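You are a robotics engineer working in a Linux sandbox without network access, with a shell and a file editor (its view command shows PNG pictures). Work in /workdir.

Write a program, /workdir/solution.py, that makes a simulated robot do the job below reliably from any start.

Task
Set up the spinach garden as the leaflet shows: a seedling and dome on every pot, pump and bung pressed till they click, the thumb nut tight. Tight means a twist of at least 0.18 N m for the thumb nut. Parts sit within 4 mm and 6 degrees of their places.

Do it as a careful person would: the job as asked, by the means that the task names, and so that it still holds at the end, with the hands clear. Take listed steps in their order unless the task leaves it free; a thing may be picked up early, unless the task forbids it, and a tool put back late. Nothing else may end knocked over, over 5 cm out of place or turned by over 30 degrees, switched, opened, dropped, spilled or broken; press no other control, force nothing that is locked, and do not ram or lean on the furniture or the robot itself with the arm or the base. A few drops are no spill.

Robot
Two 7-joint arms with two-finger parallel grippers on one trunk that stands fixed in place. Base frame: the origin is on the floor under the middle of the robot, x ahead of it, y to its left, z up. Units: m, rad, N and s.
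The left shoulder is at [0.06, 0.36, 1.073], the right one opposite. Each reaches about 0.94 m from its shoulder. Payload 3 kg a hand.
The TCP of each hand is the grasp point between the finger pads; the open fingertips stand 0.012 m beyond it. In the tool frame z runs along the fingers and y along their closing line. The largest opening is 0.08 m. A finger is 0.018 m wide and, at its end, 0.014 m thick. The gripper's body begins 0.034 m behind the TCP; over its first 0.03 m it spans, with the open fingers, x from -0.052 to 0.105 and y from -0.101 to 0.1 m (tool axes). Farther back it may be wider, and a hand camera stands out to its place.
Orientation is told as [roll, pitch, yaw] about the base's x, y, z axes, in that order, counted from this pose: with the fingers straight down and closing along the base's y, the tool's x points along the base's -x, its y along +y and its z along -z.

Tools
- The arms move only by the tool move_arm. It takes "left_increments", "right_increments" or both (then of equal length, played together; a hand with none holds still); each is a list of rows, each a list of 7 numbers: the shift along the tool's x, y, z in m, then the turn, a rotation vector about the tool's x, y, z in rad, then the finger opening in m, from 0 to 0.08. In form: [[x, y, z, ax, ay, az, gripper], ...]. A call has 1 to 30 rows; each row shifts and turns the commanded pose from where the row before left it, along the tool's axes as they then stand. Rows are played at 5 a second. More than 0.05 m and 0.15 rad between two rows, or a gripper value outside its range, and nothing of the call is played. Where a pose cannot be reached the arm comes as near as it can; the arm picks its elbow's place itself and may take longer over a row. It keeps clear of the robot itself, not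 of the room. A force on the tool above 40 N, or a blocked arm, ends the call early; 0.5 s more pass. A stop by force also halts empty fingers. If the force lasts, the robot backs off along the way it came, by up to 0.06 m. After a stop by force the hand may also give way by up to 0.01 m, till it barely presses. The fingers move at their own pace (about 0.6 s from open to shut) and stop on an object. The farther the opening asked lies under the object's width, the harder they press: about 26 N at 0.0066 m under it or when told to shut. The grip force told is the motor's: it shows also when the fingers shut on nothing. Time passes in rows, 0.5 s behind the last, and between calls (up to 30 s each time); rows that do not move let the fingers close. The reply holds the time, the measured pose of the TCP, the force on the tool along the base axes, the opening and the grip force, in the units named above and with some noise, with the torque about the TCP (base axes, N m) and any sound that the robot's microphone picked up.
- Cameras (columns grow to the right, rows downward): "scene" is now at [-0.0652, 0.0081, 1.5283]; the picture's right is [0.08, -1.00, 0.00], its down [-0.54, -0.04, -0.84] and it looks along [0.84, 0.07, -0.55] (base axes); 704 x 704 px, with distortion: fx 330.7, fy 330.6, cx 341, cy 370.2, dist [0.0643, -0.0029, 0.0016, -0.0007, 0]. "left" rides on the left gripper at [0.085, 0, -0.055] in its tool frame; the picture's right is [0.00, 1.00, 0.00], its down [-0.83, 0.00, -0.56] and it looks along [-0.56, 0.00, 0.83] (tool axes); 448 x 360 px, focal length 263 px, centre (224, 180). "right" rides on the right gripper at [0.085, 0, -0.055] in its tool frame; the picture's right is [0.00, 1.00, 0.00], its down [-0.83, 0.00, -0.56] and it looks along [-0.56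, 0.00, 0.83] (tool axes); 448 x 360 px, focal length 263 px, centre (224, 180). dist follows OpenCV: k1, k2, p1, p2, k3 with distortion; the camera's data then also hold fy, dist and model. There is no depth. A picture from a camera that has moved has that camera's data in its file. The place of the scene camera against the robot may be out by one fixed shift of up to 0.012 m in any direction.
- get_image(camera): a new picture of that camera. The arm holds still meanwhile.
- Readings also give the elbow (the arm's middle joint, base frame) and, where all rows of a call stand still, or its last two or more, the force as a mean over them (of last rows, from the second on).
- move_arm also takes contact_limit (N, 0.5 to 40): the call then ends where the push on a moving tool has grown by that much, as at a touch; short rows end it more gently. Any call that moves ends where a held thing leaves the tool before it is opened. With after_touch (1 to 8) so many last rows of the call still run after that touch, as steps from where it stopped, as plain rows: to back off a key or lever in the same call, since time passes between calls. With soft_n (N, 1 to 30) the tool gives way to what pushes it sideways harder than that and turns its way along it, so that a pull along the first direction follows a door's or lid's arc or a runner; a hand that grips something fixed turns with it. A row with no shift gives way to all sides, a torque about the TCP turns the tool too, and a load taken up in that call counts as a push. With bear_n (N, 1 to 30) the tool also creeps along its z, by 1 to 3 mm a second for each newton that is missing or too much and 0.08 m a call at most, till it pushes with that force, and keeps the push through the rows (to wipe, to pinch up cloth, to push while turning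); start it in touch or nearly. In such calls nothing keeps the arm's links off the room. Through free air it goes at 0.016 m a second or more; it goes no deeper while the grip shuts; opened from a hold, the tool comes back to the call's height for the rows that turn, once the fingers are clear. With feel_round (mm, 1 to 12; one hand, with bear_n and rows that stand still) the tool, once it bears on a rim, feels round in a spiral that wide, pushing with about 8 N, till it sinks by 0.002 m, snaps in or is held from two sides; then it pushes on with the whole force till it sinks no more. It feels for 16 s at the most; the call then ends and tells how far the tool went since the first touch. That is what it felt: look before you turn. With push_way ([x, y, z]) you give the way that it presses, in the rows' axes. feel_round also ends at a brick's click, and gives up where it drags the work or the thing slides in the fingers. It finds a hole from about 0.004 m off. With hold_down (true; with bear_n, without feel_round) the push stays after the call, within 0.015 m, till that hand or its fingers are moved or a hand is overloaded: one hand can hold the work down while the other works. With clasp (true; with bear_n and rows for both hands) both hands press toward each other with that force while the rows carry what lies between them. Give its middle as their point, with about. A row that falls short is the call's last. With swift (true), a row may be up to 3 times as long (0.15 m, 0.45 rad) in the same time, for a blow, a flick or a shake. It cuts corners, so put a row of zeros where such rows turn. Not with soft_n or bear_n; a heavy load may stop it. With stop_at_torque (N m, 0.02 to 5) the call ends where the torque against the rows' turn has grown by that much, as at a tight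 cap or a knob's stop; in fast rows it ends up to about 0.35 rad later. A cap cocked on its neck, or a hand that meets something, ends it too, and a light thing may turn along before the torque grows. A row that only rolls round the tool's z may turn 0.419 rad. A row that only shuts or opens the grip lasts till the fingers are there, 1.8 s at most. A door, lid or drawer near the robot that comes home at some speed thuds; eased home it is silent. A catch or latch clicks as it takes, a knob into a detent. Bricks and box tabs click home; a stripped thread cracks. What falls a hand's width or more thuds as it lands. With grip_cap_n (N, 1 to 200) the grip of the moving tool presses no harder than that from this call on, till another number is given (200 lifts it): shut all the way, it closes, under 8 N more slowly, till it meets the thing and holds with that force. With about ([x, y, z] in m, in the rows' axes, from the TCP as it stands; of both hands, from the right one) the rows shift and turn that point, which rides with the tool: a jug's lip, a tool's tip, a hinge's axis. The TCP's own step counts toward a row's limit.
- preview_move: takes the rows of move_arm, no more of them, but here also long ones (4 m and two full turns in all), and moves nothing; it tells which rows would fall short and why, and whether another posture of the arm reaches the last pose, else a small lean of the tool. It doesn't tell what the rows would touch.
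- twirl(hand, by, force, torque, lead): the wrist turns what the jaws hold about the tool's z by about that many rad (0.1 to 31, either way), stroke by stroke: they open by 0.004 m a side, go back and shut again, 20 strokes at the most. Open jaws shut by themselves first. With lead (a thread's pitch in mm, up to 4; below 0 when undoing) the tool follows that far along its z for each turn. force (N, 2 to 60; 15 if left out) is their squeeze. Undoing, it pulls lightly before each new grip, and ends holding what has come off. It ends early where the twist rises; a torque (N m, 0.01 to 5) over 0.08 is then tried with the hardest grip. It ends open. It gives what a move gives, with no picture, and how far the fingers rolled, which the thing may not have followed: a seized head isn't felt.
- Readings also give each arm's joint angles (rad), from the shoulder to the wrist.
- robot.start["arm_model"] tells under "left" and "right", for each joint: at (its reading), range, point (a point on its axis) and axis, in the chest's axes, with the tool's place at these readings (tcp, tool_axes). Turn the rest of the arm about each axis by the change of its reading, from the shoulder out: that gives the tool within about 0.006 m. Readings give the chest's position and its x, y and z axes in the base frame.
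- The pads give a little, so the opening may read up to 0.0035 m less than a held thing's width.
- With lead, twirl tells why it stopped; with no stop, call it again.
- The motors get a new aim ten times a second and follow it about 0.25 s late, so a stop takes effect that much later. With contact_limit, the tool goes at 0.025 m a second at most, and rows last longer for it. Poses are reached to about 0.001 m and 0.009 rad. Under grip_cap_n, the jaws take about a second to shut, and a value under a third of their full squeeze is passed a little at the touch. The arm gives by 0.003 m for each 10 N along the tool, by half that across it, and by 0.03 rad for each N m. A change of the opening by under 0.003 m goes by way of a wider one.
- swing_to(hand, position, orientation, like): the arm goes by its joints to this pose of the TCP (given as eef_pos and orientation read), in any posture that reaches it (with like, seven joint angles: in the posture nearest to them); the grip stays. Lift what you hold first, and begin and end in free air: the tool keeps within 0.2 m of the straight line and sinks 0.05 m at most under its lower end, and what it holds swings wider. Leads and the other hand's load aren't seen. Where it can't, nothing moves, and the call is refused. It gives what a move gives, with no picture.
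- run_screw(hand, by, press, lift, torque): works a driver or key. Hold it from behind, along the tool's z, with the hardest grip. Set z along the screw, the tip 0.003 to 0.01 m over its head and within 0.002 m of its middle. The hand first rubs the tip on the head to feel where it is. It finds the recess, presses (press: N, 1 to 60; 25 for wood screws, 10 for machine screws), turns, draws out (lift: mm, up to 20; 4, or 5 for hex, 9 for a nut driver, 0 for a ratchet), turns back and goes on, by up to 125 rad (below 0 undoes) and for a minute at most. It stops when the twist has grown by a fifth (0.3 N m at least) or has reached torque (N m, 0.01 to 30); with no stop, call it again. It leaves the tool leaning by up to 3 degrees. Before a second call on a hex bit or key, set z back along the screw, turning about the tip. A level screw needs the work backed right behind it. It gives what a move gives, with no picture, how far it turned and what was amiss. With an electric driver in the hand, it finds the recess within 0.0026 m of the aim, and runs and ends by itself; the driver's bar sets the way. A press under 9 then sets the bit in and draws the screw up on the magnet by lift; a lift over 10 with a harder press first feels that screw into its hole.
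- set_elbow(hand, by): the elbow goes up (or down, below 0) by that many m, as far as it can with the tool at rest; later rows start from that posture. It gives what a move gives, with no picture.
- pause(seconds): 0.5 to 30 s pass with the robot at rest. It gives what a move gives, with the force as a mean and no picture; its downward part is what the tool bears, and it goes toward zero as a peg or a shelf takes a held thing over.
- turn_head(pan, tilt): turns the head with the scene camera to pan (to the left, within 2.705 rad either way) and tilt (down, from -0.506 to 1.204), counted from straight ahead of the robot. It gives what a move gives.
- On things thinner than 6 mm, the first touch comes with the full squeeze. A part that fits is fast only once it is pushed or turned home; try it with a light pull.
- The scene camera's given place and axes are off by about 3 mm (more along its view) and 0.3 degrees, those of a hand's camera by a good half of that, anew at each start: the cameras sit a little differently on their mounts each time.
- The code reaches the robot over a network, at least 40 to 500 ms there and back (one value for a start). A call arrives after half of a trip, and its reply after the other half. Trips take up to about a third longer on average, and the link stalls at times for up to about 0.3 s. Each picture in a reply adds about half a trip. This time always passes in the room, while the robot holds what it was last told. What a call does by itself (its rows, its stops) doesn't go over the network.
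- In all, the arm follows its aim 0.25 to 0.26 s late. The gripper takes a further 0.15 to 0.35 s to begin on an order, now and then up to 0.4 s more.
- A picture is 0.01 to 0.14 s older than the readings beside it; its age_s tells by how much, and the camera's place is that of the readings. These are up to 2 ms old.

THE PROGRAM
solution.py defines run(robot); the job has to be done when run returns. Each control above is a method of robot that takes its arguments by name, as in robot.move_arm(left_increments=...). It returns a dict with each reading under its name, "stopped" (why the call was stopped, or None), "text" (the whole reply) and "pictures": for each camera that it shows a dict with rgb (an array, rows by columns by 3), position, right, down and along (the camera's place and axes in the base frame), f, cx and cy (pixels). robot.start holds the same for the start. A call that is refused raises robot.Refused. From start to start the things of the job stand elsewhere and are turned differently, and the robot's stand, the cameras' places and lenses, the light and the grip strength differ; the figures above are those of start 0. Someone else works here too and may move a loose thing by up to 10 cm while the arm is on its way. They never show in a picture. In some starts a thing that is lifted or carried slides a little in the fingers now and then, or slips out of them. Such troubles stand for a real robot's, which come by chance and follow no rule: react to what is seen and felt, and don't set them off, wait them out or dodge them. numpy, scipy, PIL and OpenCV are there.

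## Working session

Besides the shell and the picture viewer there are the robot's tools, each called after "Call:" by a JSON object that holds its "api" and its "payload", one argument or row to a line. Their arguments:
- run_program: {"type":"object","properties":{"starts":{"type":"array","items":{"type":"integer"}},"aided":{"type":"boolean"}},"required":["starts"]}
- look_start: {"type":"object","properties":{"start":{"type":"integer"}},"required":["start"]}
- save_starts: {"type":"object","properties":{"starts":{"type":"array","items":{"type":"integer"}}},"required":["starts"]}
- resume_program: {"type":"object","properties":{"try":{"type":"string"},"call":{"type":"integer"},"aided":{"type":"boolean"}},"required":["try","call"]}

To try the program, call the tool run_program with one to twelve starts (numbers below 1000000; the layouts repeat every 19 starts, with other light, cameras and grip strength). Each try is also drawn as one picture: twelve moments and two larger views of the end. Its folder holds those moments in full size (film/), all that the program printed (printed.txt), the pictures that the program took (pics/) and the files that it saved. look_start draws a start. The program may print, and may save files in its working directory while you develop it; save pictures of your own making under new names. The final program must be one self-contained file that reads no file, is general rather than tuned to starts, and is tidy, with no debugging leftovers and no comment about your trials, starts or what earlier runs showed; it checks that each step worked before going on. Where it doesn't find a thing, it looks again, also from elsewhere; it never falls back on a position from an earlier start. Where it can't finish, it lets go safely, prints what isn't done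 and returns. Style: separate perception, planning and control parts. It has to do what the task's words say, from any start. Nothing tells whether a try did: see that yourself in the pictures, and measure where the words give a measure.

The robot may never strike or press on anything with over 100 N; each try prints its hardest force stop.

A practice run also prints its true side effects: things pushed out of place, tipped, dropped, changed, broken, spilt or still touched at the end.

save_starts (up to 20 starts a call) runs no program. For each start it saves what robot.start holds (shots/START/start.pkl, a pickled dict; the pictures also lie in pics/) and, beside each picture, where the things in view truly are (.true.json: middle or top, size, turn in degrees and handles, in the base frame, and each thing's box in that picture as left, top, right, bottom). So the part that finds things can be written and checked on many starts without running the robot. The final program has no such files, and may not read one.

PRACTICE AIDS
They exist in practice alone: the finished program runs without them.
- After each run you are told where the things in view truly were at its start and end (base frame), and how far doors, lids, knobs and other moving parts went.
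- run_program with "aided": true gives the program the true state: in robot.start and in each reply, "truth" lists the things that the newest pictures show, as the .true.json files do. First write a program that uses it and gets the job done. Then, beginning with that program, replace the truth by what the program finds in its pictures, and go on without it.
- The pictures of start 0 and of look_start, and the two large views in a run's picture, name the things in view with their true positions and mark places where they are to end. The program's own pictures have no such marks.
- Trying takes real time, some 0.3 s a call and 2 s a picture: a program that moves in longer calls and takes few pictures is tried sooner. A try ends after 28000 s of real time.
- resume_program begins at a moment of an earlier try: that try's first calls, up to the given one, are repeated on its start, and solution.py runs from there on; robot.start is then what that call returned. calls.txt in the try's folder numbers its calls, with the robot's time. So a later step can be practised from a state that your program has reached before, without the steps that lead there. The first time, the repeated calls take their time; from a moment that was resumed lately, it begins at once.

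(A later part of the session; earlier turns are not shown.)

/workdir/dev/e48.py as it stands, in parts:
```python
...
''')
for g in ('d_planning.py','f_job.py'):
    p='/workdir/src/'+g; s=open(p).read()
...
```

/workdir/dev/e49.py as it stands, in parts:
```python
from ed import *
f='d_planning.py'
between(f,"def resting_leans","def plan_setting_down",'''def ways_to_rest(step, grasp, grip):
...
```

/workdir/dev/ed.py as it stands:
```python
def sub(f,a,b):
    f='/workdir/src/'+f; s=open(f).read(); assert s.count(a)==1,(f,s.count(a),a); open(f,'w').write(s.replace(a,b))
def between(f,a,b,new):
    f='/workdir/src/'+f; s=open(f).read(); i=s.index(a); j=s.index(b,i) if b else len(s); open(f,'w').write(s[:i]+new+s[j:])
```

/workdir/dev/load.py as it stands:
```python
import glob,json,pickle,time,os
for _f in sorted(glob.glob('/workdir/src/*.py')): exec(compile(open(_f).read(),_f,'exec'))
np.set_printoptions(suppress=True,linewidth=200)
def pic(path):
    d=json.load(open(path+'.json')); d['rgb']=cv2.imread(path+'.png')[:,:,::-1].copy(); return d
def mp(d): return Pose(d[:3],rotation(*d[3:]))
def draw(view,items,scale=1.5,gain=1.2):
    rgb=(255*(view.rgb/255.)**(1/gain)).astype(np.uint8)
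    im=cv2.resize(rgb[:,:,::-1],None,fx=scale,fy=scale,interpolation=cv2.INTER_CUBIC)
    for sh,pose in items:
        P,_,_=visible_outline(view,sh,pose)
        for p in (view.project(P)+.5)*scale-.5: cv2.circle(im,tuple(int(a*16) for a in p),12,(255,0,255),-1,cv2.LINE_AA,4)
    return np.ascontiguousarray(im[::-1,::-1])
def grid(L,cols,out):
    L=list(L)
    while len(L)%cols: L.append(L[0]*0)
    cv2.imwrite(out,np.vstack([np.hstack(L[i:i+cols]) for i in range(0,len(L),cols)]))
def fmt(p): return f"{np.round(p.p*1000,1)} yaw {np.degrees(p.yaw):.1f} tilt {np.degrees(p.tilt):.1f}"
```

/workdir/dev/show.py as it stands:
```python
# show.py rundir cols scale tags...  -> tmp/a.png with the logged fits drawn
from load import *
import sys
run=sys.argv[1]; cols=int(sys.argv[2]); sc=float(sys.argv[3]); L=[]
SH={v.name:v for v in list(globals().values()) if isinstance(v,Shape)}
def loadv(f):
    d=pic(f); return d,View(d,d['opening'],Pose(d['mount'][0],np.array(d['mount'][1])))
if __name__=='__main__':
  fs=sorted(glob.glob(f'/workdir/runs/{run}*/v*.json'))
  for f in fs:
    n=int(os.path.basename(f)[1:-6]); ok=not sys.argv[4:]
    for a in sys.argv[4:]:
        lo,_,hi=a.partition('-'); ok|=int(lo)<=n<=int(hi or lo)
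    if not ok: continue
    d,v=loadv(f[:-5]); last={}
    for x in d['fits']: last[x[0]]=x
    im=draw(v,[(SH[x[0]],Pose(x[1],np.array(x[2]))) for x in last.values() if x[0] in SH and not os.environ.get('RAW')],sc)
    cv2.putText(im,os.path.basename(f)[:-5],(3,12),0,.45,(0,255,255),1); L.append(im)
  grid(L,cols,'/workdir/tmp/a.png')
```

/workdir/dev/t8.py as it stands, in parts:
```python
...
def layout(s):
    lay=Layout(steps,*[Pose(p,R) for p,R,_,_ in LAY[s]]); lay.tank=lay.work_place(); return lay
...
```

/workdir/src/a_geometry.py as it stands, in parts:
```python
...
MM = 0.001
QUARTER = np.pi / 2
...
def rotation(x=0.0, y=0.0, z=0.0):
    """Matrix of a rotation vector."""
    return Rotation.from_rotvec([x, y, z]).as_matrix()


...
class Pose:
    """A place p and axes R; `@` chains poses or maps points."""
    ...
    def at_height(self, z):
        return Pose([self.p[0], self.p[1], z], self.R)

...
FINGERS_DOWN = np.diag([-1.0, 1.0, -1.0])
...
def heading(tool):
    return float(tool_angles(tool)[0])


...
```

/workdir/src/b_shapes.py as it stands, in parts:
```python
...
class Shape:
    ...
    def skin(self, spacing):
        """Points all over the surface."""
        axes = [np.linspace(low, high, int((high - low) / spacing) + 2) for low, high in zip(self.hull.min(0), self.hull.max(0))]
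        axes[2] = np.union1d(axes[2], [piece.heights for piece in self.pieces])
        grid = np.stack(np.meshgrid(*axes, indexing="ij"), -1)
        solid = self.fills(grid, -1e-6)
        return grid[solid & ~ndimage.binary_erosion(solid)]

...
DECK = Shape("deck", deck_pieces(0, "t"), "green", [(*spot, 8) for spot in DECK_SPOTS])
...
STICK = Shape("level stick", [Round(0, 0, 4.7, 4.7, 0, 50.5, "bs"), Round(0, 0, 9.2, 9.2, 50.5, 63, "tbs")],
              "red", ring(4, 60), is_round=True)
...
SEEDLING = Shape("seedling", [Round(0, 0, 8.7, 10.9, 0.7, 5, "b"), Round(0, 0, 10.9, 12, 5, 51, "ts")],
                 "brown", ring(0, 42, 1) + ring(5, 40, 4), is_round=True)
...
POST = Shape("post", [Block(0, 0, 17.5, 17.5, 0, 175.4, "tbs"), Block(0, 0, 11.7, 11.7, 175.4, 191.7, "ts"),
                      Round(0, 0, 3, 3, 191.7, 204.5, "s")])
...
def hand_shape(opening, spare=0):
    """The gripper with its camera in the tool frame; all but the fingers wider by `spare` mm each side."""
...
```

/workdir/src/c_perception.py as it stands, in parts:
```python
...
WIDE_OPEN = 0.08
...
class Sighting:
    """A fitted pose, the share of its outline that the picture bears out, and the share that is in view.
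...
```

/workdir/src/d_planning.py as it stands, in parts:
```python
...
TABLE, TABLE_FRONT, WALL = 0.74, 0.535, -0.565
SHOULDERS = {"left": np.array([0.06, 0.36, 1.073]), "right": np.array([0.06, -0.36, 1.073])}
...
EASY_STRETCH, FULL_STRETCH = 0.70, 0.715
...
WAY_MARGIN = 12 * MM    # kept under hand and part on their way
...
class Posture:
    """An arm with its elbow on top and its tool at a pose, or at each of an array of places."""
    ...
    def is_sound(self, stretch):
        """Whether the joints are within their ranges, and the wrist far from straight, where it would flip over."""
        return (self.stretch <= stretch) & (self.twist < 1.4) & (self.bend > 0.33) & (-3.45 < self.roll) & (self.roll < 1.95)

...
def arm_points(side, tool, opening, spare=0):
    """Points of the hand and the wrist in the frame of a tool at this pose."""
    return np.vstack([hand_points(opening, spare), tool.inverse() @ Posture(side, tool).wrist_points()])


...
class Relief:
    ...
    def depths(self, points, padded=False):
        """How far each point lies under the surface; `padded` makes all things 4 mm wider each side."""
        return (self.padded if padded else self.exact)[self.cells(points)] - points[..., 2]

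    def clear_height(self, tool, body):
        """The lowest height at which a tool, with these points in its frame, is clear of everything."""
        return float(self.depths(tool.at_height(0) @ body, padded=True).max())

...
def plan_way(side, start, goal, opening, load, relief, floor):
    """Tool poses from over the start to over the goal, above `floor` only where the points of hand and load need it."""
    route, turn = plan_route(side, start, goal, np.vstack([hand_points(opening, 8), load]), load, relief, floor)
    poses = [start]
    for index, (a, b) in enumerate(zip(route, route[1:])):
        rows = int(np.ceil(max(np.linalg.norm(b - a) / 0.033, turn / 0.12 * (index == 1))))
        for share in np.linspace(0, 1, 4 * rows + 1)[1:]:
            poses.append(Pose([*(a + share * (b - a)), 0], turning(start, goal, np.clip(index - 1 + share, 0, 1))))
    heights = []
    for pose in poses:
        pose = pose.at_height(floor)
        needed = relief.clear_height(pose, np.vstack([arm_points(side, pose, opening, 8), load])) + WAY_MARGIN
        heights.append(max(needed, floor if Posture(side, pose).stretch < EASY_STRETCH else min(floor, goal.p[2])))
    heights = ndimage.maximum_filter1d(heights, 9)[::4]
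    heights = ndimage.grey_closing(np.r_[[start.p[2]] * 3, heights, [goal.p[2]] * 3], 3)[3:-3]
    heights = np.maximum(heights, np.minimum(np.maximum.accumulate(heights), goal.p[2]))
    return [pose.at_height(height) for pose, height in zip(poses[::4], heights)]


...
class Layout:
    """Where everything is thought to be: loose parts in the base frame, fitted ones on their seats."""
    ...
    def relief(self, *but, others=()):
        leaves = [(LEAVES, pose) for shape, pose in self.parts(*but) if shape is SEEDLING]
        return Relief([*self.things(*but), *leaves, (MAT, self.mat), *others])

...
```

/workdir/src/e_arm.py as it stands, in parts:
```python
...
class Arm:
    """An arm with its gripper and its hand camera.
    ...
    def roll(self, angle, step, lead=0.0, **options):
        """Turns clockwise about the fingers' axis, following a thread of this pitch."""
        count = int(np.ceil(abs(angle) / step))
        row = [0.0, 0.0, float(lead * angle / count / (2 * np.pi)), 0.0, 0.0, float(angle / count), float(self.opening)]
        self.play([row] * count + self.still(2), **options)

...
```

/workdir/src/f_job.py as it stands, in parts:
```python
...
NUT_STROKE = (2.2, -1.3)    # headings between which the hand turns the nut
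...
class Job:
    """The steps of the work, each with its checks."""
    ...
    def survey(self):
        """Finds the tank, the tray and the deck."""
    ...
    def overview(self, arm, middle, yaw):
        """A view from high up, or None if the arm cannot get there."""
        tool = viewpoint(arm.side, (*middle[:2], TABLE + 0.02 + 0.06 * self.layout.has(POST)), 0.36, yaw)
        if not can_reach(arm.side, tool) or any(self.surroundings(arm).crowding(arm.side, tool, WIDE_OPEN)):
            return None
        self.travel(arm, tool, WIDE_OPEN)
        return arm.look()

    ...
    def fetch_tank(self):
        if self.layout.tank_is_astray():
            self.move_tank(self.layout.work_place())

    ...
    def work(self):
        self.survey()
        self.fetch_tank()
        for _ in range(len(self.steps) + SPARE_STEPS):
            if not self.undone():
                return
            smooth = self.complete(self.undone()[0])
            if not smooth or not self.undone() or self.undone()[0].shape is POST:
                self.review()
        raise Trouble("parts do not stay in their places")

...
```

```bash
cd /workdir/dev; cat t14.py; cat > e50.py <<'E'
from ed import *
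between('d_planning.py','    heights = []\n    for pose in poses:','    heights = ndimage.grey_closing','''    needed, cruising, levels = [], [], np.linspace(floor, min(floor, goal.p[2]), 10)
    for pose in poses:
        stretch = Posture(side, Pose([pose.at_height(level).p for level in levels], pose.R)).stretch
        cruising.append(max(levels[stretch < EASY_STRETCH], default=levels[-1]))
        body = np.vstack([arm_points(side, pose.at_height(cruising[-1]), opening, 8), load])
        needed.append(relief.clear_height(pose, body) + WAY_MARGIN)
    heights = np.maximum(ndimage.maximum_filter1d(needed, 9), cruising)[::4]
''')
sub('f_job.py','''        self.survey()
        self.fetch_tank()
''','''        self.survey()
        for _ in range(3):
            with contextlib.suppress(Trouble):
                self.fetch_tank()
''')
E
python3 e50.py
cat > dry.py <<'E'
"""Kinematic dry run of the whole job: dry.py LAYOUTS SEEDS [move|drop]"""
from load import *
import sys
LAY=pickle.load(open('lay.pkl','rb'))
class Fake:
    class Refused(Exception): pass
    def __init__(s,n):
        s.start=pickle.load(open(f'/workdir/shots/{n}/start.pkl','rb')); s.r=dict(s.start); s.calls=0; s.notes=[]
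    def move_arm(s,**k):
        side='left' if 'left_increments' in k else 'right'; job=s.job; arm=job.arms[side]; at=arm.aim; s.calls+=1
        rel=job.layout.relief(job.step,others=[(hand_shape(WIDE_OPEN),o.pose) for o in job.arms.values() if o is not arm]); worst=(0,); 
        where=next((f.name for f in reversed(__import__('traceback').extract_stack()) if 'f_job' in f.filename and f.name!='travel'),'')
        for row in k[side+'_increments']:
            nxt=at@Pose(row[:3],rotation(*row[3:6])); P=Posture(side,nxt)
            if P.stretch>.7165: s.note(f'REACH {where} {P.stretch:.3f} {np.round(nxt.p,3)}')
            elif not P.is_sound(.72): s.note(f'posture {where} tw{P.twist:.1f} b{P.bend:.2f} r{P.roll:.1f}')
            w=row[6] or arm.held_width or .03; pts=arm_points(side,nxt,w)
            if (nxt@pts)[:,1].min()<WALL-.02: s.note(f'WALL {where}')
            d=rel.depths(nxt@pts).max()
            if arm.held_width and job.grip and where in('carry','set_down','park') and 'contact_limit' not in k and w<.08: d=max(d,rel.depths(nxt@job.grip@job.step.shape.hull).max())
            if d>worst[0] and where not in ('move_tank',): worst=(d,nxt.p)
            at=nxt
        if worst[0]>.001 and where not in ('press_home','tighten','turn_stroke'): s.note(f'HIT {where} {worst[0]*1000:.0f}')
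        s.r[side+'_eef_pos']=at.p; s.r[side+'_orientation']=Rotation.from_matrix(at.R@FINGERS_DOWN).as_euler('xyz')
        if row[6]: s.r[side+'_gripper_width']=row[6]
        s.r[side+'_elbow']=SHOULDERS[side]; return s.r
    def note(s,t):
        t=f"{s.job.step.name if s.job.step else '-'}: {t}"
        if not s.notes or s.notes[-1].split()[:4]!=t.split()[:4]: s.notes.append(t)
class V:
    def __init__(s,t): s.tool=t
Arm.look=lambda a: V(a.pose)
def _grasp(a,w,squeeze=0): a.opening=0.; a.held_width=a.width=w; a.robot.r[a.side+'_gripper_width']=w
Arm.grasp=_grasp
_desc=Arm.descend
def _d(a,*legs,limit=3.):
    if limit==2: _desc(a,(legs[-1][0]+.008,.01)); return True
    return _desc(a,*[(h,.01) for h,_ in legs])
Arm.descend=_d
def _ph(job,step,floor): a=job.arms[step.handling.side]; _desc(a,(floor,.02)); a.clicked=True; return True
Job.press_home=_ph
def _ts(job,arm):
    arm.roll(heading(arm.pose)-NUT_STROKE[1],.15); job.n=getattr(job,'n',0)+1; return job.n>1
Job.turn_stroke=_ts; Job.square_lamp=lambda j,a:None
Imprint=lambda *a: None; Job.check_grip=lambda *a: False; Job.update_tank=lambda *a,**k: 0.; Job.sits=lambda *a: True
Job.find_lamp=lambda *a: Sighting(Pose()); Job.pot_offset=lambda *a: np.zeros(3)
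TRUE={}
def locate(view,shape,guess,covers=()):
    t=TRUE.get('p'); return Sighting(guess,1,1) if t is None else Sighting(guess,0,1)
fit_fallen=lambda views,shape,pose,*a: Sighting(pose,1 if TRUE.get('p') is None else 0,1)
def _hunt(job,step):
    last=job.layout.loose[step]; arm=job.arms[step.handling.side]
    v=[job.overview(arm,(last.p+(job.last_held or last).p)/2,y) for y in (0.,QUARTER,-1.2)[:TRUE['views']]]
    job.layout.loose[step]=TRUE.pop('p'); job.overviews=v
Job.hunt=_hunt
_print=print
def print(*a):
    if a[0]=='TROUBLE': R.notes.append(' '.join(map(str,a)))
def moved(job,step,rng):
    lay=job.layout; rel=lay.relief(step)
    for _ in range(300):
        a=rng.uniform(0,6.3); p=lay.loose[step].moved(*rng.uniform(.045,.095)*np.array([np.cos(a),np.sin(a)])); pts=p@step.shape.skin(4*MM)
        d=rel.depths(pts,True)
        if d.max()<MM and np.abs(rel.depths(pts[pts[:,2]<pts[:,2].min()+MM])).mean()<(6*MM if step.shape is DECK else MM) and pts[:,0].min()>TABLE_FRONT: return p
_complete=Job.complete
def _c(job,step):
    TRUE.clear()
    if MODE=='move' and rng.random()<.35 and step.shape not in (POST,STICK,SEEDLING): TRUE.update(p=moved(job,step,rng),views=rng.choice([1,1,3]))
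    return _complete(job,step)
Job.complete=_c
lo,_,hi=sys.argv[1].partition('-'); MODE=(sys.argv+[''])[3]
for n in range(int(lo),int(hi or lo)+1):
  for seed in range(int(sys.argv[2])):
    rng=np.random.default_rng(seed*100+n); R=Fake(n); job=R.job=Job(R); t=time.time()
    job.survey=lambda: setattr(job,'layout',Layout(job.steps,*[Pose(p,r) for p,r,_,_ in LAY[n]]))
    try: job.work()
    except Trouble as e: R.notes.append(f'STOP {job.step.name} {e}')
    _print(n,seed,R.calls,f'{time.time()-t:.0f}s','; '.join(R.notes)[:700],flush=True)
E
(timeout 550 python3 dry.py 0-9 1 > ../tmp/d1.txt 2>&1 & timeout 550 python3 dry.py 10-18 1 > ../tmp/d2.txt 2>&1; wait); cat ../tmp/d[12].txt
```

```text
# coverage of fallen-part recovery (geometry only)
from t8 import *
import collections,warnings; warnings.simplefilter('ignore')
rng=np.random.default_rng(int(sys.argv[1])); N=int(sys.argv[2]); res=collections.Counter(); bad=[]
names=sys.argv[3].split(',') if sys.argv[3:] else None
def state(n,s):
    lay=layout(n)
    for o in steps[:steps.index(s)]: del lay.loose[o]; lay.fitted.append(o)
    return lay
def sample(lay,s,R):
    h=s.handling; part=lay.loose[s]; G=plan_grasp(s,part,R); grip=squared_grip(h,G.point,G.tool,part)
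    seat,_=plan_seating(h,lay.tank@s.seat,grip,G.opening,R)
    way=plan_way(h.side,G.tool.moved(z=.015),seat.moved(z=h.hover)@grip.inverse(),G.opening,grip@s.shape.skin(4*MM),R,TABLE+TRAY_LEVEL+h.top+TIP+3*MM)
    P=np.array([w@grip.p for w in way]); L=np.r_[0,np.cumsum(np.linalg.norm(np.diff(P,axis=0),axis=1))]
    for _ in range(3000):
        u=rng.random()*L[-1]; p0=np.array([np.interp(u,L,P[:,k]) for k in range(3)]); H=max(0,-R.depths(p0[None])[0])
        topple=1 if s.shape in (STICK,POST) else .8 if s.shape is SEEDLING else .1 if H<.025 else .6
        kind='up' if rng.random()>topple else 'down' if s.shape in (POT,DOME,BUNG,NUT) and rng.random()<(.5 if s.shape in (BUNG,NUT) else .1) else 'lying'
        att=np.eye(3) if kind=='up' else rotation(y=np.pi) if kind=='down' else rotation(x=QUARTER) if s.shape is PUMP and rng.random()<.5 else rotation(y=lying_tilt(s.shape))
        for _ in range(30):
            p=p0+rng.normal(0,.008+.3*H+.012*(kind!='up'),3); A=rotation(z=rng.uniform(-np.pi,np.pi) if kind!='up' else rng.normal(0,.3))@att
            pose=Pose(p-A@s.shape.middle,A).at_height(TABLE); pts=pose@s.shape.skin(3*MM); d=R.depths(pts); pose=pose.moved(z=d.max()); pts[:,2]+=d.max()
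            low=pts[pts[:,2]<pts[:,2].min()+2*MM]
            if (R.depths(low)>-3*MM).mean()>.8 and min(abs(pts[:,2].min()-TABLE-k*MM) for k in (0,8,74))<1.5*MM and p[0]>.55 and R.depths(pose@s.shape.middle[None])[0]>-(pose@s.shape.middle)[2]+pts[:,2].min()-9*MM: return pose,kind
def solve(lay,s,R):
    h=s.handling; log=[]; W=lay.with_tank(lay.tank); RW=R
    def blocked(L):
        R=L.relief(s); G=plan_grasp(s,L.loose[s],R)
        return (1e6 if G is None else awkwardness(h.side,G.tool,G.opening,R)[1]),G,R
    for k in range(5):
        part=lay.loose[s]; b,G,R=blocked(lay)
        if b:
            for L in lay.roomier():
                b2,G2,R2=blocked(L)
                if b2<b/2: b,G,R,lay=b2,G2,R2,L; log.append(f"T{L.tank.p[0]:.2f}"); break
        if G is None: return 'unreachable',log
        grip=squared_grip(h,G.point,G.tool,part); log.append(f"g{np.round(tool_angles(G.tool)[:2],1)}z{G.point[2]*1000:.0f}")
        if b:
            d=R.depths(G.tool@arm_points(h.side,G.tool,G.opening)).max(); q=np.abs(lay.tank.inverse()@part@s.shape.middle)
            R2=Relief([(sh,p) for sh,p in lay.things(s) if apart(p,lay.tank)>.125 and sh is not GARDEN or sh is BARE_TRAY]); G2=plan_grasp(s,part,R2)
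            if d>=3*MM: return ('inside' if q[0]<.07 and q[1]<.12 else 'tank' if G2 and not awkwardness(h.side,G2.tool,G2.opening,R2)[1] else 'parts'),log+[f"{d*1000:.0f}mm"]
        if plan_seating(h,W.tank@s.seat,grip,G.opening,RW)[1]: return f'ok{k}',log
        try: L,pl,rest=plan_setting_down(s,G,grip,lay)
        except Trouble: return 'noroom',log
        if L is not lay: log.append(f"T{L.tank.p[0]:.2f}")
        lay=L
        log.append(f"s{np.round(tool_angles(pl@grip.inverse())[:2],1)}t{rest.tilt:.1f}@{np.round((W.tank.inverse()@rest@s.shape.middle)[:2]*100).astype(int)}"); lay.loose[s]=rest
    return 'loop',log
if __name__=='__main__':
  for i in range(N):
    c=[s for s in steps if s.shape not in (DECK,LAMP) and (not names or s.shape.name in names)]; c=c+[x for x in c if x.shape is PUMP]*3; s=c[i%len(c)]; n=int(rng.integers(19)); lay=state(n,s); R=lay.relief(s)
    pose,kind=sample(lay,s,R)
    lay.loose[s]=pose; t=time.time(); r,log=solve(lay,s,R); res[s.shape.name,r]+=1
    print(s.shape.name.split()[-1],r,n,s.number,kind,np.round((lay.tank.inverse()@pose@s.shape.middle)*1000),round(np.arctan2(pose.R[1,2],pose.R[0,2]),1),*log,f"{time.time()-t:.0f}s",flush=True)
Traceback (most recent call last):
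  File "/workdir/dev/dry.py", line 76, in <module>
    try: job.work()
         ~~~~~~~~^^
  File "/workdir/src/f_job.py", line 540, in work
    smooth = self.complete(self.undone()[0])
  File "/workdir/dev/dry.py", line 69, in _c
    return _complete(job,step)
  File "/workdir/src/f_job.py", line 502, in complete
    if self.fit_part(step):
       ~~~~~~~~~~~~~^^^^^^
  File "/workdir/src/f_job.py", line 449, in fit_part
    self.take_hold(step)
    ~~~~~~~~~~~~~~^^^^^^
  File "/workdir/src/f_job.py", line 239, in take_hold
    arm, grasp = self.arms[how.side], self.approach(step)
                                      ~~~~~~~~~~~~~^^^^^^
  File "/workdir/src/f_job.py", line 224, in approach
    seen = locate(view, step.shape, part, covers)
  File "/workdir/src/c_perception.py", line 285, in locate
    found = [fit(view, shape, guess, covers=covers)]
             ~~~^^^^^^^^^^^^^^^^^^^^^^^^^^^^^^^^^^^
  File "/workdir/src/c_perception.py", line 192, in fit
    *columns, in_view = zip(*[edge_equations(one, shape, pose, covers, frame @ Pose(drift[:3]), reach) for one in (view, *also)])
                              ~~~~~~~~~~~~~~^^^^^^^^^^^^^^^^^^^^^^^^^^^^^^^^^^^^^^^^^^^^^^^^^^^^^^^^^^
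  File "/workdir/src/c_perception.py", line 175, in edge_equations
    points, directions, in_view = visible_outline(view, shape, pose, covers)
                                  ~~~~~~~~~~~~~~~^^^^^^^^^^^^^^^^^^^^^^^^^^^
  File "/workdir/src/c_perception.py", line 167, in visible_outline
    points, directions = shape.outline(pose.inverse() @ view.camera.p)
                                                        ^^^^^^^^^^^
AttributeError: 'V' object has no attribute 'camera'
Traceback (most recent call last):
  File "/workdir/dev/dry.py", line 76, in <module>
    try: job.work()
         ~~~~~~~~^^
  File "/workdir/src/f_job.py", line 540, in work
    smooth = self.complete(self.undone()[0])
  File "/workdir/dev/dry.py", line 69, in _c
    return _complete(job,step)
  File "/workdir/src/f_job.py", line 502, in complete
    if self.fit_part(step):
       ~~~~~~~~~~~~~^^^^^^
  File "/workdir/src/f_job.py", line 449, in fit_part
    self.take_hold(step)
    ~~~~~~~~~~~~~~^^^^^^
  File "/workdir/src/f_job.py", line 239, in take_hold
    arm, grasp = self.arms[how.side], self.approach(step)
                                      ~~~~~~~~~~~~~^^^^^^
  File "/workdir/src/f_job.py", line 224, in approach
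    seen = locate(view, step.shape, part, covers)
  File "/workdir/src/c_perception.py", line 285, in locate
    found = [fit(view, shape, guess, covers=covers)]
             ~~~^^^^^^^^^^^^^^^^^^^^^^^^^^^^^^^^^^^
  File "/workdir/src/c_perception.py", line 192, in fit
    *columns, in_view = zip(*[edge_equations(one, shape, pose, covers, frame @ Pose(drift[:3]), reach) for one in (view, *also)])
                              ~~~~~~~~~~~~~~^^^^^^^^^^^^^^^^^^^^^^^^^^^^^^^^^^^^^^^^^^^^^^^^^^^^^^^^^^
  File "/workdir/src/c_perception.py", line 175, in edge_equations
    points, directions, in_view = visible_outline(view, shape, pose, covers)
                                  ~~~~~~~~~~~~~~~^^^^^^^^^^^^^^^^^^^^^^^^^^^
  File "/workdir/src/c_perception.py", line 167, in visible_outline
    points, directions = shape.outline(pose.inverse() @ view.camera.p)
                                                        ^^^^^^^^^^^
AttributeError: 'V' object has no attribute 'camera'
```

```bash
cd /workdir/dev; sed -i 's/^from load import \*/exec(open("load.py").read())/' dry.py
(timeout 550 python3 dry.py 0-9 1 > ../tmp/d1.txt 2>&1 & timeout 550 python3 dry.py 10-18 1 > ../tmp/d2.txt 2>&1; wait); cat ../tmp/d[12].txt | tail -40
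```

```text
0 0 194 52s 
1 0 194 50s 
2 0 194 47s 
3 0 194 49s 
4 0 194 50s 
5 0 194 52s 
6 0 194 52s 
7 0 194 52s 
8 0 194 49s 
9 0 194 28s -: posture move_tank tw0.4 b0.33 r-0.8; -: posture move_tank tw0.5 b0.27 r-0.9; -: posture move_tank tw0.4 b0.28 r-0.9
10 0 194 51s 
11 0 194 51s 
12 0 194 47s 
13 0 194 49s 
14 0 194 50s 
15 0 194 51s 
16 0 194 51s 
17 0 194 51s 
18 0 194 50s 
```

```bash
cd /workdir/dev; python3 show.py 038_start2 3 1.3 230 232 234 238-242 246 ; sed -n '/^TROUBLE bung DROP/,/#262/p' ../runs/038_start2/printed.txt | sed -e 's/  */ /g' -e 's/"stopped in row.*//' | grep -v 'look v' | cut -c1-150; grep -h -A3 '^-- hover' ../runs/03[68]*/printed.txt | grep -o 'fit [a-z ]*: .* m[0-9.]*' | sed 's/:.* m/ /' | sort | awk '{k=$2; v[k]=v[k]" "$NF} END{for(k in v) print k, substr(v[k],1,90)}'
```

```text
TROUBLE bung DROPPED at 0.24
 #226 t625.4 r 2 p[796.5, -170.6, 901.6] o[0.0, 0.0, 0.009] F[-0.1, 0.1, 0.1] M[0.01, 0.03, 0.02] w47.9/0.1 ey-0.25 q[0.3, 1.1, 0.1] 
-- hover #226 [ 0.01 0. -0. ] z 22 w 33.4 part [ 815.7 -254.4 748. ] y0.8 t0.0 [False, 0, 0]
 #227 t628.1 r 8 p[816.6, -256.8, 824.5] o[0.002, 0.0, 0.009] F[0.18, -0.33, -0.15] M[-0.01, 0.06, 0.0] w47.9/0.0 ey-0.28 q[0.3, 1.0, -0.0] 
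 fit bung: [ 810.8 -256.6 748. ] y0.8 t0.0 d[-4.9 -2.2 -0. ] m0.12 v1.00
 search bung 0.007 nothing
-- hunt #228
 #229 t632.5 r 13 p[691.8, -211.7, 1002.2] o[0.0, -0.002, 0.0] F[-0.5, 0.09, -0.1] M[0.0, 0.02, 0.0] w80.0/0.1 ey-0.28 q[0.2, 1.0, 0.1] 
 neighbours [] lost []
 search r180 0.3s bung: [ 805.1 -211. 748. ] y0.8 t0.0 d[ -2.4 2.1 -12. ] m0.81 v0.96
 fallen1 bung: [ 805.1 -211. 748. ] y0.8 t0.0 d[-0. -0. 0.] m0.81 v0.96
 fallen1 bung: [ 771.8 -208.7 793.6] y0.8 t0.0 d[ 0. 0. -0.] m0.65 v1.00
 fallen1 bung: [ 810.6 -216.1 748. ] y0.8 t0.0 d[-0. -0. -0.] m0.57 v1.00
 #231 t638.8 r 18 p[806.8, -331.0, 1001.7] o[0.0, 0.001, 1.567] F[0.48, 0.06, 0.04] M[0.0, 0.0, 0.02] w80.0/0.1 ey-0.33 q[0.1, 1.2, -1.6] 
 neighbours [] lost []
 search r180 0.3s bung: [ 807.6 -216.2 748. ] y0.8 t0.0 d[ 0.1 -3.1 -12. ] m0.54 v1.00
 search r180 2.6s bung: [ 800. -198.2 763.1] y-71.2 t90.0 d[-7.5 14.9 3.1] m0.59 v0.92
 search r180 0.3s bung: [ 805.4 -219.4 790.5] y0.0 t180.0 d[-2.1 -6.4 30.5] m0.49 v1.00
 search r180 3.0s bung: [ 801.7 -204.9 753.2] y-67.1 t25.8 d[-5.8 8.2 -6.8] m0.70 v1.00
 search r180 3.3s bung: [ 802.2 -196.4 757.2] y-83.9 t57.3 d[-5.3 16.7 -2.8] m0.77 v0.98
 search r180 2.9s bung: [ 800.2 -219.3 769.7] y66.2 t114.6 d[-7.3 -6.2 9.7] m0.54 v1.00
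 fallen2 bung: [ 804.7 -208.1 749.9] y0.8 t12.5 d[-0.4 2.9 1.9] m0.77 v1.00
 fallen2 bung: [ 805.2 -208.2 749.8] y0.8 t12.5 d[-5.4 7.9 1.8] m0.72 v1.00
 fallen2 bung: [ 805.2 -208.2 749.8] y0.8 t12.5 d[-2.4 8. 1.8] m0.72 v1.00
 fallen2 bung: [ 804.7 -208.1 750. ] y0.8 t12.6 d[0.9 5.1 2. ] m0.77 v1.00
 fallen2 bung: [ 805. -208.2 750. ] y0.8 t12.7 d[ -0.4 8.8 -15.2] m0.73 v1.00
 fallen2 bung: [ 811.1 -201.3 760.6] y-129.4 t71.2 d[-1.6 -2.9 -2.5] m0.56 v0.98
 fallen2 bung: [ 803. -212.9 777.2] y131.1 t170.7 d[ -2.5 6.5 -13.3] m0.58 v1.00
 fallen2 bung: [ 802.7 -212.5 777.3] y112.3 t171.9 d[-0.7 -4.2 10.2] m0.60 v1.00
 fallen2 bung: [ 801.9 -205. 753.2] y-74.0 t25.8 d[ 0.2 -0.1 0. ] m0.68 v1.00
 fallen2 bung: [ 806.1 -204.8 753.2] y-111.7 t25.8 d[-1.4 1.7 -0. ] m0.70 v1.00
 fallen2 bung: [ 807.4 -205.7 750.9] y-136.2 t22.3 d[-2.1 2.2 -2.3] m0.75 v1.00
 fallen2 bung: [ 803.4 -204.9 753.2] y-92.2 t25.8 d[ 0. -0.8 -0. ] m0.77 v1.00
 fallen2 bung: [ 803.9 -202.6 754.9] y-87.1 t37.4 d[ 1.8 -6.2 -2.2] m0.71 v0.99
 fallen2 bung: [ 805.8 -202.5 754.7] y-107.5 t38.7 d[-2.8 -5.4 -2.5] m0.72 v0.96
 fallen2 bung: [ 810.5 -199.9 757.2] y-120.3 t57.3 d[-1.4 0.1 -0. ] m0.60 v1.00
 fallen2 bung: [ 799.7 -219.4 769.7] y64.0 t114.6 d[-0.5 -0.2 0. ] m0.53 v1.00
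-- hover #232 [ 0.4 -0.12 0.18] z 22 w 33.4 part [ 804.7 -208.1 749.9] y0.8 t12.5 [False, 0, 8]
 #233 t659.4 r 18 p[803.0, -211.9, 827.9] o[0.177, -0.122, 0.395] F[0.46, 0.17, -0.35] M[0.0, 0.0, -0.01] w47.9/0.0 ey-0.29 q[0.4, 0.9, -0.5] 
 fit bung: [ 805.6 -207. 749.9] y0.9 t12.5 d[0.9 1.2 0. ] m0.41 v0.98
 search r7 0.1s bung: [ 805.7 -206.9 749.9] y1.2 t12.5 d[1. 1.2 0. ] m0.43 v0.98
 fallen3 bung: [ 804.9 -207.6 749.9] y-0.3 t12.5 d[0.2 0.5 0. ] m0.62 v1.00
 #235 t661.7 r 2 p[802.5, -211.1, 797.3] o[0.178, -0.12, 0.38] F[0.7, 0.4, -0.1] M[0.0, -0.01, -0.01] w47.9/0.1 ey-0.29 q[0.5, 0.8, -0.5] 
 #236 t664.0 r 6 {'contact_limit': 3.0} p[802.7, -211.7, 771.0] o[0.176, -0.12, 0.38] F[-1.1, -0.5, -0.7] M[0.01, 0.03, -0.01] w47.9/0.1 ey-0.29 q[0.5
 #237 t666.1 r 1 {'grip_cap_n': 200} p[802.7, -211.9, 771.2] o[0.176, -0.12, 0.38] F[-0.04, -0.15, 0.15] M[-0.01, -0.04, 0.0] w33.9/30.6 ey-0.29 q[0.5
 TRUE filler bung [0.805, -0.209, 0.762] -84.0 35
 fit bung: [ 806.1 -206.3 748.6] y-0.3 t12.9 d[ 1.4 0.6 -1.2] m0.35 v0.32
 #239 t668.2 r 2 p[802.5, -214.7, 785.0] o[0.176, -0.12, 0.38] F[0.1, -0.5, 0.0] M[0.0, 0.01, 0.01] w33.9/30.2 ey-0.29 q[0.5, 0.8, -0.5] 
 #240 t672.8 r 17 p[607.0, -82.2, 855.7] o[0.002, 0.002, 0.01] F[-0.17, 0.22, -0.13] M[-0.01, -0.01, -0.03] w33.9/30.1 ey-0.21 q[0.3, 0.7, 0.2] 
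 TRUE filler bung [0.609, -0.082, 0.846] -107.0 23
 rest 0.6 10
 fit bung: [614.3 -82.2 834. ] y-22.0 t17.9 d[ 0. 0.1 -0.6] m0.54 v0.62
 fit bung: [613.9 -82.2 833.9] y-22.0 t16.6 d[ 0.2 0.1 -0.4] m0.46 v0.63
 fit bung: [612.5 -82.2 834.1] y-22.0 t13.1 d[-0.6 0. -0. ] m0.45 v0.64
 fit bung: [612.1 -82.2 834.2] y-22.0 t12.2 d[-0.3 0. -0.4] m0.48 v0.64
 fit bung: [611.7 -82.2 834.3] y-22.0 t11.3 d[-0.1 0.1 -0.7] m0.51 v0.64
 fit bung: [610.9 -82.2 834.6] y-22.0 t9.0 d[-0.2 0.1 -0.3] m0.41 v0.65
 fit bung: [607.9 -82.6 833.9] y-22.0 t0.0 d[ 0. -0.3 0. ] m0.18 v0.66
 slid [6.4 0.1 0.1] 0.308 0.54 0.12
 fit tank with its deck: [645.6 -5.4 740. ] y0.9 t0.0 d[-0. 0.2 0. ] m0.74 v0.34
 search r7 0.3s tank with its deck: [645.6 -5.4 740. ] y0.9 t0.0 d[-0. 0.2 0. ] m0.74 v0.34
 #242 t675.3 r 1 p[607.3, -82.1, 846.6] o[0.002, 0.0, 0.019] F[-0.3, -0.7, 0.0] M[0.04, 0.03, 0.01] w33.9/30.0 ey-0.21 q[0.3, 0.7, 0.2] 
 #243 t678.8 r 20 {'contact_limit': 3.0} p[608.6, -80.9, 832.4] o[0.002, 0.001, 0.019] F[0.6, -0.3, 0.8] M[-0.01, -0.02, -0.01] w33.9/29.9 ey-0.20 q[0
gap bung 4.4
 #244 t681.5 r 15 {'contact_limit': 15} p[608.0, -80.0, 830.8] o[0.002, -0.003, 0.019] F[-1.1, 0.1, 2.4] M[0.0, 0.04, 0.0] w33.8/29.1 ey-0.20 q[0.3, 0
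pressed bung 2.8
missed [0.3 1.1] [0. 0.]
 #245 t682.7 r 1 p[606.1, -81.3, 848.4] o[0.002, 0.005, 0.019] F[0.6, 0.2, -0.8] M[0.01, -0.05, 0.0] w33.8/29.6 ey-0.21 q[0.3, 0.7, 0.2] 
 TRUE filler bung [0.608, -0.081, 0.84] -107.0 20
 rest 0.4 10
 fit bung: [613.1 -81.5 827.8] y-21.5 t17.0 d[-0.5 0. 0. ] m0.46 v0.60
 fit bung: [612.8 -81.4 827.8] y-21.5 t16.1 d[-0.2 0. -0.4] m0.52 v0.60
 fit bung: [612.3 -81.4 827.8] y-21.5 t14.6 d[-0.1 0.1 -0.2] m0.39 v0.64
 fit bung: [611.4 -81.4 828.1] y-21.5 t12.2 d[-0.3 0.1 -0.4] m0.40 v0.60
 fit bung: [610.8 -81.4 828.1] y-21.5 t11.1 d[-0.3 0.1 -0.7] m0.52 v0.61
 fit bung: [610.3 -81.4 828.2] y-21.5 t9.5 d[-0.2 0.1 -0.5] m0.43 v0.61
 fit bung: [607.3 -81.5 826.7] y-21.5 t0.0 d[0.1 0.1 0.1] m0.17 v0.64
 slid [3.6 0.2 1.6] 0.194 0.52 0.12
 #247 t684.6 r 1 p[607.3, -82.7, 848.3] o[0.002, 0.005, 0.019] F[0.7, -0.6, -0.5] M[-0.02, 0.01, 0.03] w33.8/29.1 ey-0.21 q[0.3, 0.7, 0.2] 
 #248 t688.5 r 21 {'contact_limit': 3.0} p[607.6, -82.3, 831.1] o[0.002, 0.005, 0.019] F[-0.2, 0.4, 0.7] M[-0.01, 0.02, -0.02] w33.8/29.1 ey-0.20 q[0.
gap bung 3.1
 #249 t691.6 r 14 {'contact_limit': 15} p[607.9, -81.9, 830.2] o[0.002, 0.002, 0.019] F[0.0, -0.4, 2.0] M[-0.02, 0.0, -0.01] w33.6/28.5 ey-0.20 q[0.3,
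pressed bung 2.2
missed [ 0.1 -0.9] [ 0. -0.3]
 #250 t692.7 r 1 p[607.4, -81.8, 845.8] o[0.002, 0.002, 0.019] F[0.2, 0.6, 0.1] M[0.02, 0.01, -0.02] w33.6/28.3 ey-0.21 q[0.3, 0.7, 0.2] 
 TRUE filler bung [0.609, -0.082, 0.838] -108.0 18
 rest 0.4 10
 fit bung: [613.9 -82.1 825.8] y-21.6 t15.9 d[-0.5 -0.1 0.3] m0.47 v0.60
 fit bung: [614.7 -82.1 825.8] y-21.6 t18.1 d[-0.4 -0.1 -0. ] m0.50 v0.58
 fit bung: [613.3 -82.1 826.1] y-21.6 t14.7 d[-0.4 -0.1 0.1] m0.42 v0.59
 fit bung: [613. -82.1 826. ] y-21.6 t13.8 d[-0.1 -0.1 -0.4] m0.39 v0.60
 fit bung: [612.2 -82.1 826. ] y-21.6 t11.0 d[-0.3 -0.1 -0.3] m0.43 v0.61
 fit bung: [611.2 -82. 826.6] y-21.6 t8.6 d[-0.7 0.1 -0.1] m0.33 v0.62
 fit bung: [608.8 -81.8 824.1] y-21.6 t0.0 d[0.1 0.3 0.1] m0.17 v0.64
 slid [ 6. -0. 1.8] 0.311 0.49 0.11
 #252 t694.7 r 1 p[606.7, -80.6, 847.5] o[0.002, 0.002, 0.019] F[0.0, 0.1, -0.6] M[-0.01, -0.01, -0.01] w33.6/28.0 ey-0.20 q[0.3, 0.7, 0.2] 
 #253 t698.2 r 20 {'contact_limit': 3.0} p[606.5, -80.2, 830.3] o[0.002, 0.002, 0.019] F[0.4, -0.7, 0.0] M[-0.03, -0.01, -0.05] w33.6/28.2 ey-0.20 q[0
gap bung 2.3
 #254 t701.8 r 13 {'contact_limit': 15} p[606.3, -80.8, 828.4] o[0.001, 0.0, 0.017] F[0.8, -1.4, 0.8] M[-0.07, -0.03, -0.05] w33.1/27.9 ey-0.21 q[0.3,
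pressed bung 0.4
missed [-1.4 0.2] [-0.9 0.3]
 #255 t703.0 r 1 p[605.1, -80.0, 848.2] o[0.0, 0.002, 0.019] F[1.1, -0.9, -0.6] M[-0.01, -0.02, 0.01] w33.1/28.4 ey-0.21 q[0.3, 0.7, 0.3] 
 TRUE planting deck [0.645, -0.003, 0.831] -90.0 5
 TRUE level stick [0.608, 0.069, 0.801] 160.0 5
 rest 0.2 10
 fit bung: [609.4 -79.9 829.8] y-21.5 t10.0 d[-0.2 0.3 0.4] m0.47 v0.60
 fit bung: [609.8 -80.2 829.7] y-21.5 t10.9 d[-0.4 -0.1 0.2] m0.49 v0.59
 fit bung: [610.6 -79.9 829.2] y-21.5 t13.0 d[-0.2 0.2 0.1] m0.59 v0.60
 fit bung: [608.9 -80.2 829.6] y-21.5 t8.5 d[ 0. -0. 0.3] m0.47 v0.60
 fit bung: [611.3 -79.8 828.9] y-21.5 t14.0 d[-0.2 0.4 0.2] m0.61 v0.60
 fit bung: [611.9 -79.8 828.6] y-21.5 t15.4 d[-0.1 0.3 0.3] m0.57 v0.59
 fit bung: [606.3 -80. 826.6] y-21.5 t0.0 d[-0. 0.2 -0. ] m0.19 v0.62
 slid [4.9 0.5 2.2] 0.24 0.61 0.13
 fit bung: [609.3 -79.4 829.9] y-21.1 t11.2 d[-1.9 0.4 1. ] m0.58 v0.60
 #257 t705.1 r 2 p[607.1, -81.2, 846.8] o[-0.002, 0.244, 0.019] F[0.1, 0.3, 0.1] M[0.02, 0.02, -0.02] w33.1/28.3 ey-0.21 q[0.3, 1.0, 0.2] 
 #258 t709.0 r 21 {'contact_limit': 3.0} p[608.3, -81.0, 829.6] o[0.0, 0.241, 0.019] F[3.0, 0.4, 0.7] M[0.0, -0.06, 0.0] w33.1/27.9 ey-0.21 q[0.4, 1.0
gap bung 3.0
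 #259 t712.2 r 14 {'contact_limit': 15} p[608.5, -81.2, 828.0] o[0.0, 0.243, 0.019] F[-0.3, 0.4, 0.3] M[0.01, -0.01, 0.03] w33.1/27.6 ey-0.21 q[0.4, 1
pressed bung 1.4
missed [0.8 0.2] [0. 0.]
 #260 t713.6 r 1 p[606.8, -81.6, 846.2] o[-0.002, 0.244, 0.019] F[-0.7, -0.3, -0.9] M[-0.02, -0.06, 0.0] w33.1/28.3 ey-0.21 q[0.3, 1.0, 0.2] 
 TRUE planting deck [0.645, -0.006, 0.83] -91.0 4
 TRUE level stick [0.607, 0.068, 0.802] 164.0 4
 TRUE filler bung [0.606, -0.081, 0.838] -112.0 7
 rest 0.59 44
 fit bung: [607.2 -81.4 826.9] y-21.5 t0.9 d[-0.2 -0.1 0.6] m0.54 v0.60
 fit bung: [606.6 -81.6 827.4] y-21.5 t2.1 d[-0.2 -0.2 0.5] m0.54 v0.60
 fit bung: [613.8 -80.8 822.9] y-21.5 t17.1 d[-0.1 0.5 0.7] m0.40 v0.66
 fit bung: [607.8 -81.3 826.5] y-21.5 t0.0 d[-0.2 0.1 0.1] m0.65 v0.59
 fit bung: [606.1 -81.7 827.5] y-21.5 t3.6 d[-0. -0.2 0.6] m0.48 v0.60
 fit bung: [608.3 -81.2 826.1] y-21.5 t0.0 d[-0.3 0.2 0.4] m0.61 v0.59
 fit bung: [608.1 -81.4 825.9] y-21.5 t0.0 d[ 0.2 -0. 0.2] m0.54 v0.60
 slid [-0.2 0.1 0.7] 0.004 0.64 0.54
 #262 t715.6 r 1 p[606.2, -82.3, 846.4] o[-0.002, 0.242, 0.019] F[2.2, 0.9, -1.4] M[0.02, -0.03, -0.01] w33.1/27.3 ey-0.21 q[0.3, 1.0, 0.2] 
bung  0.00 0.12 0.37 0.39 0.41 0.42 0.50 0.53 0.55 0.55 0.55 0.58 0.69 0.69 0.75 0.88 0.91
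level  0.85 0.88
pump  0.22 0.80 0.96 0.99
deck  0.12 0.79 0.81 0.93 0.95
```

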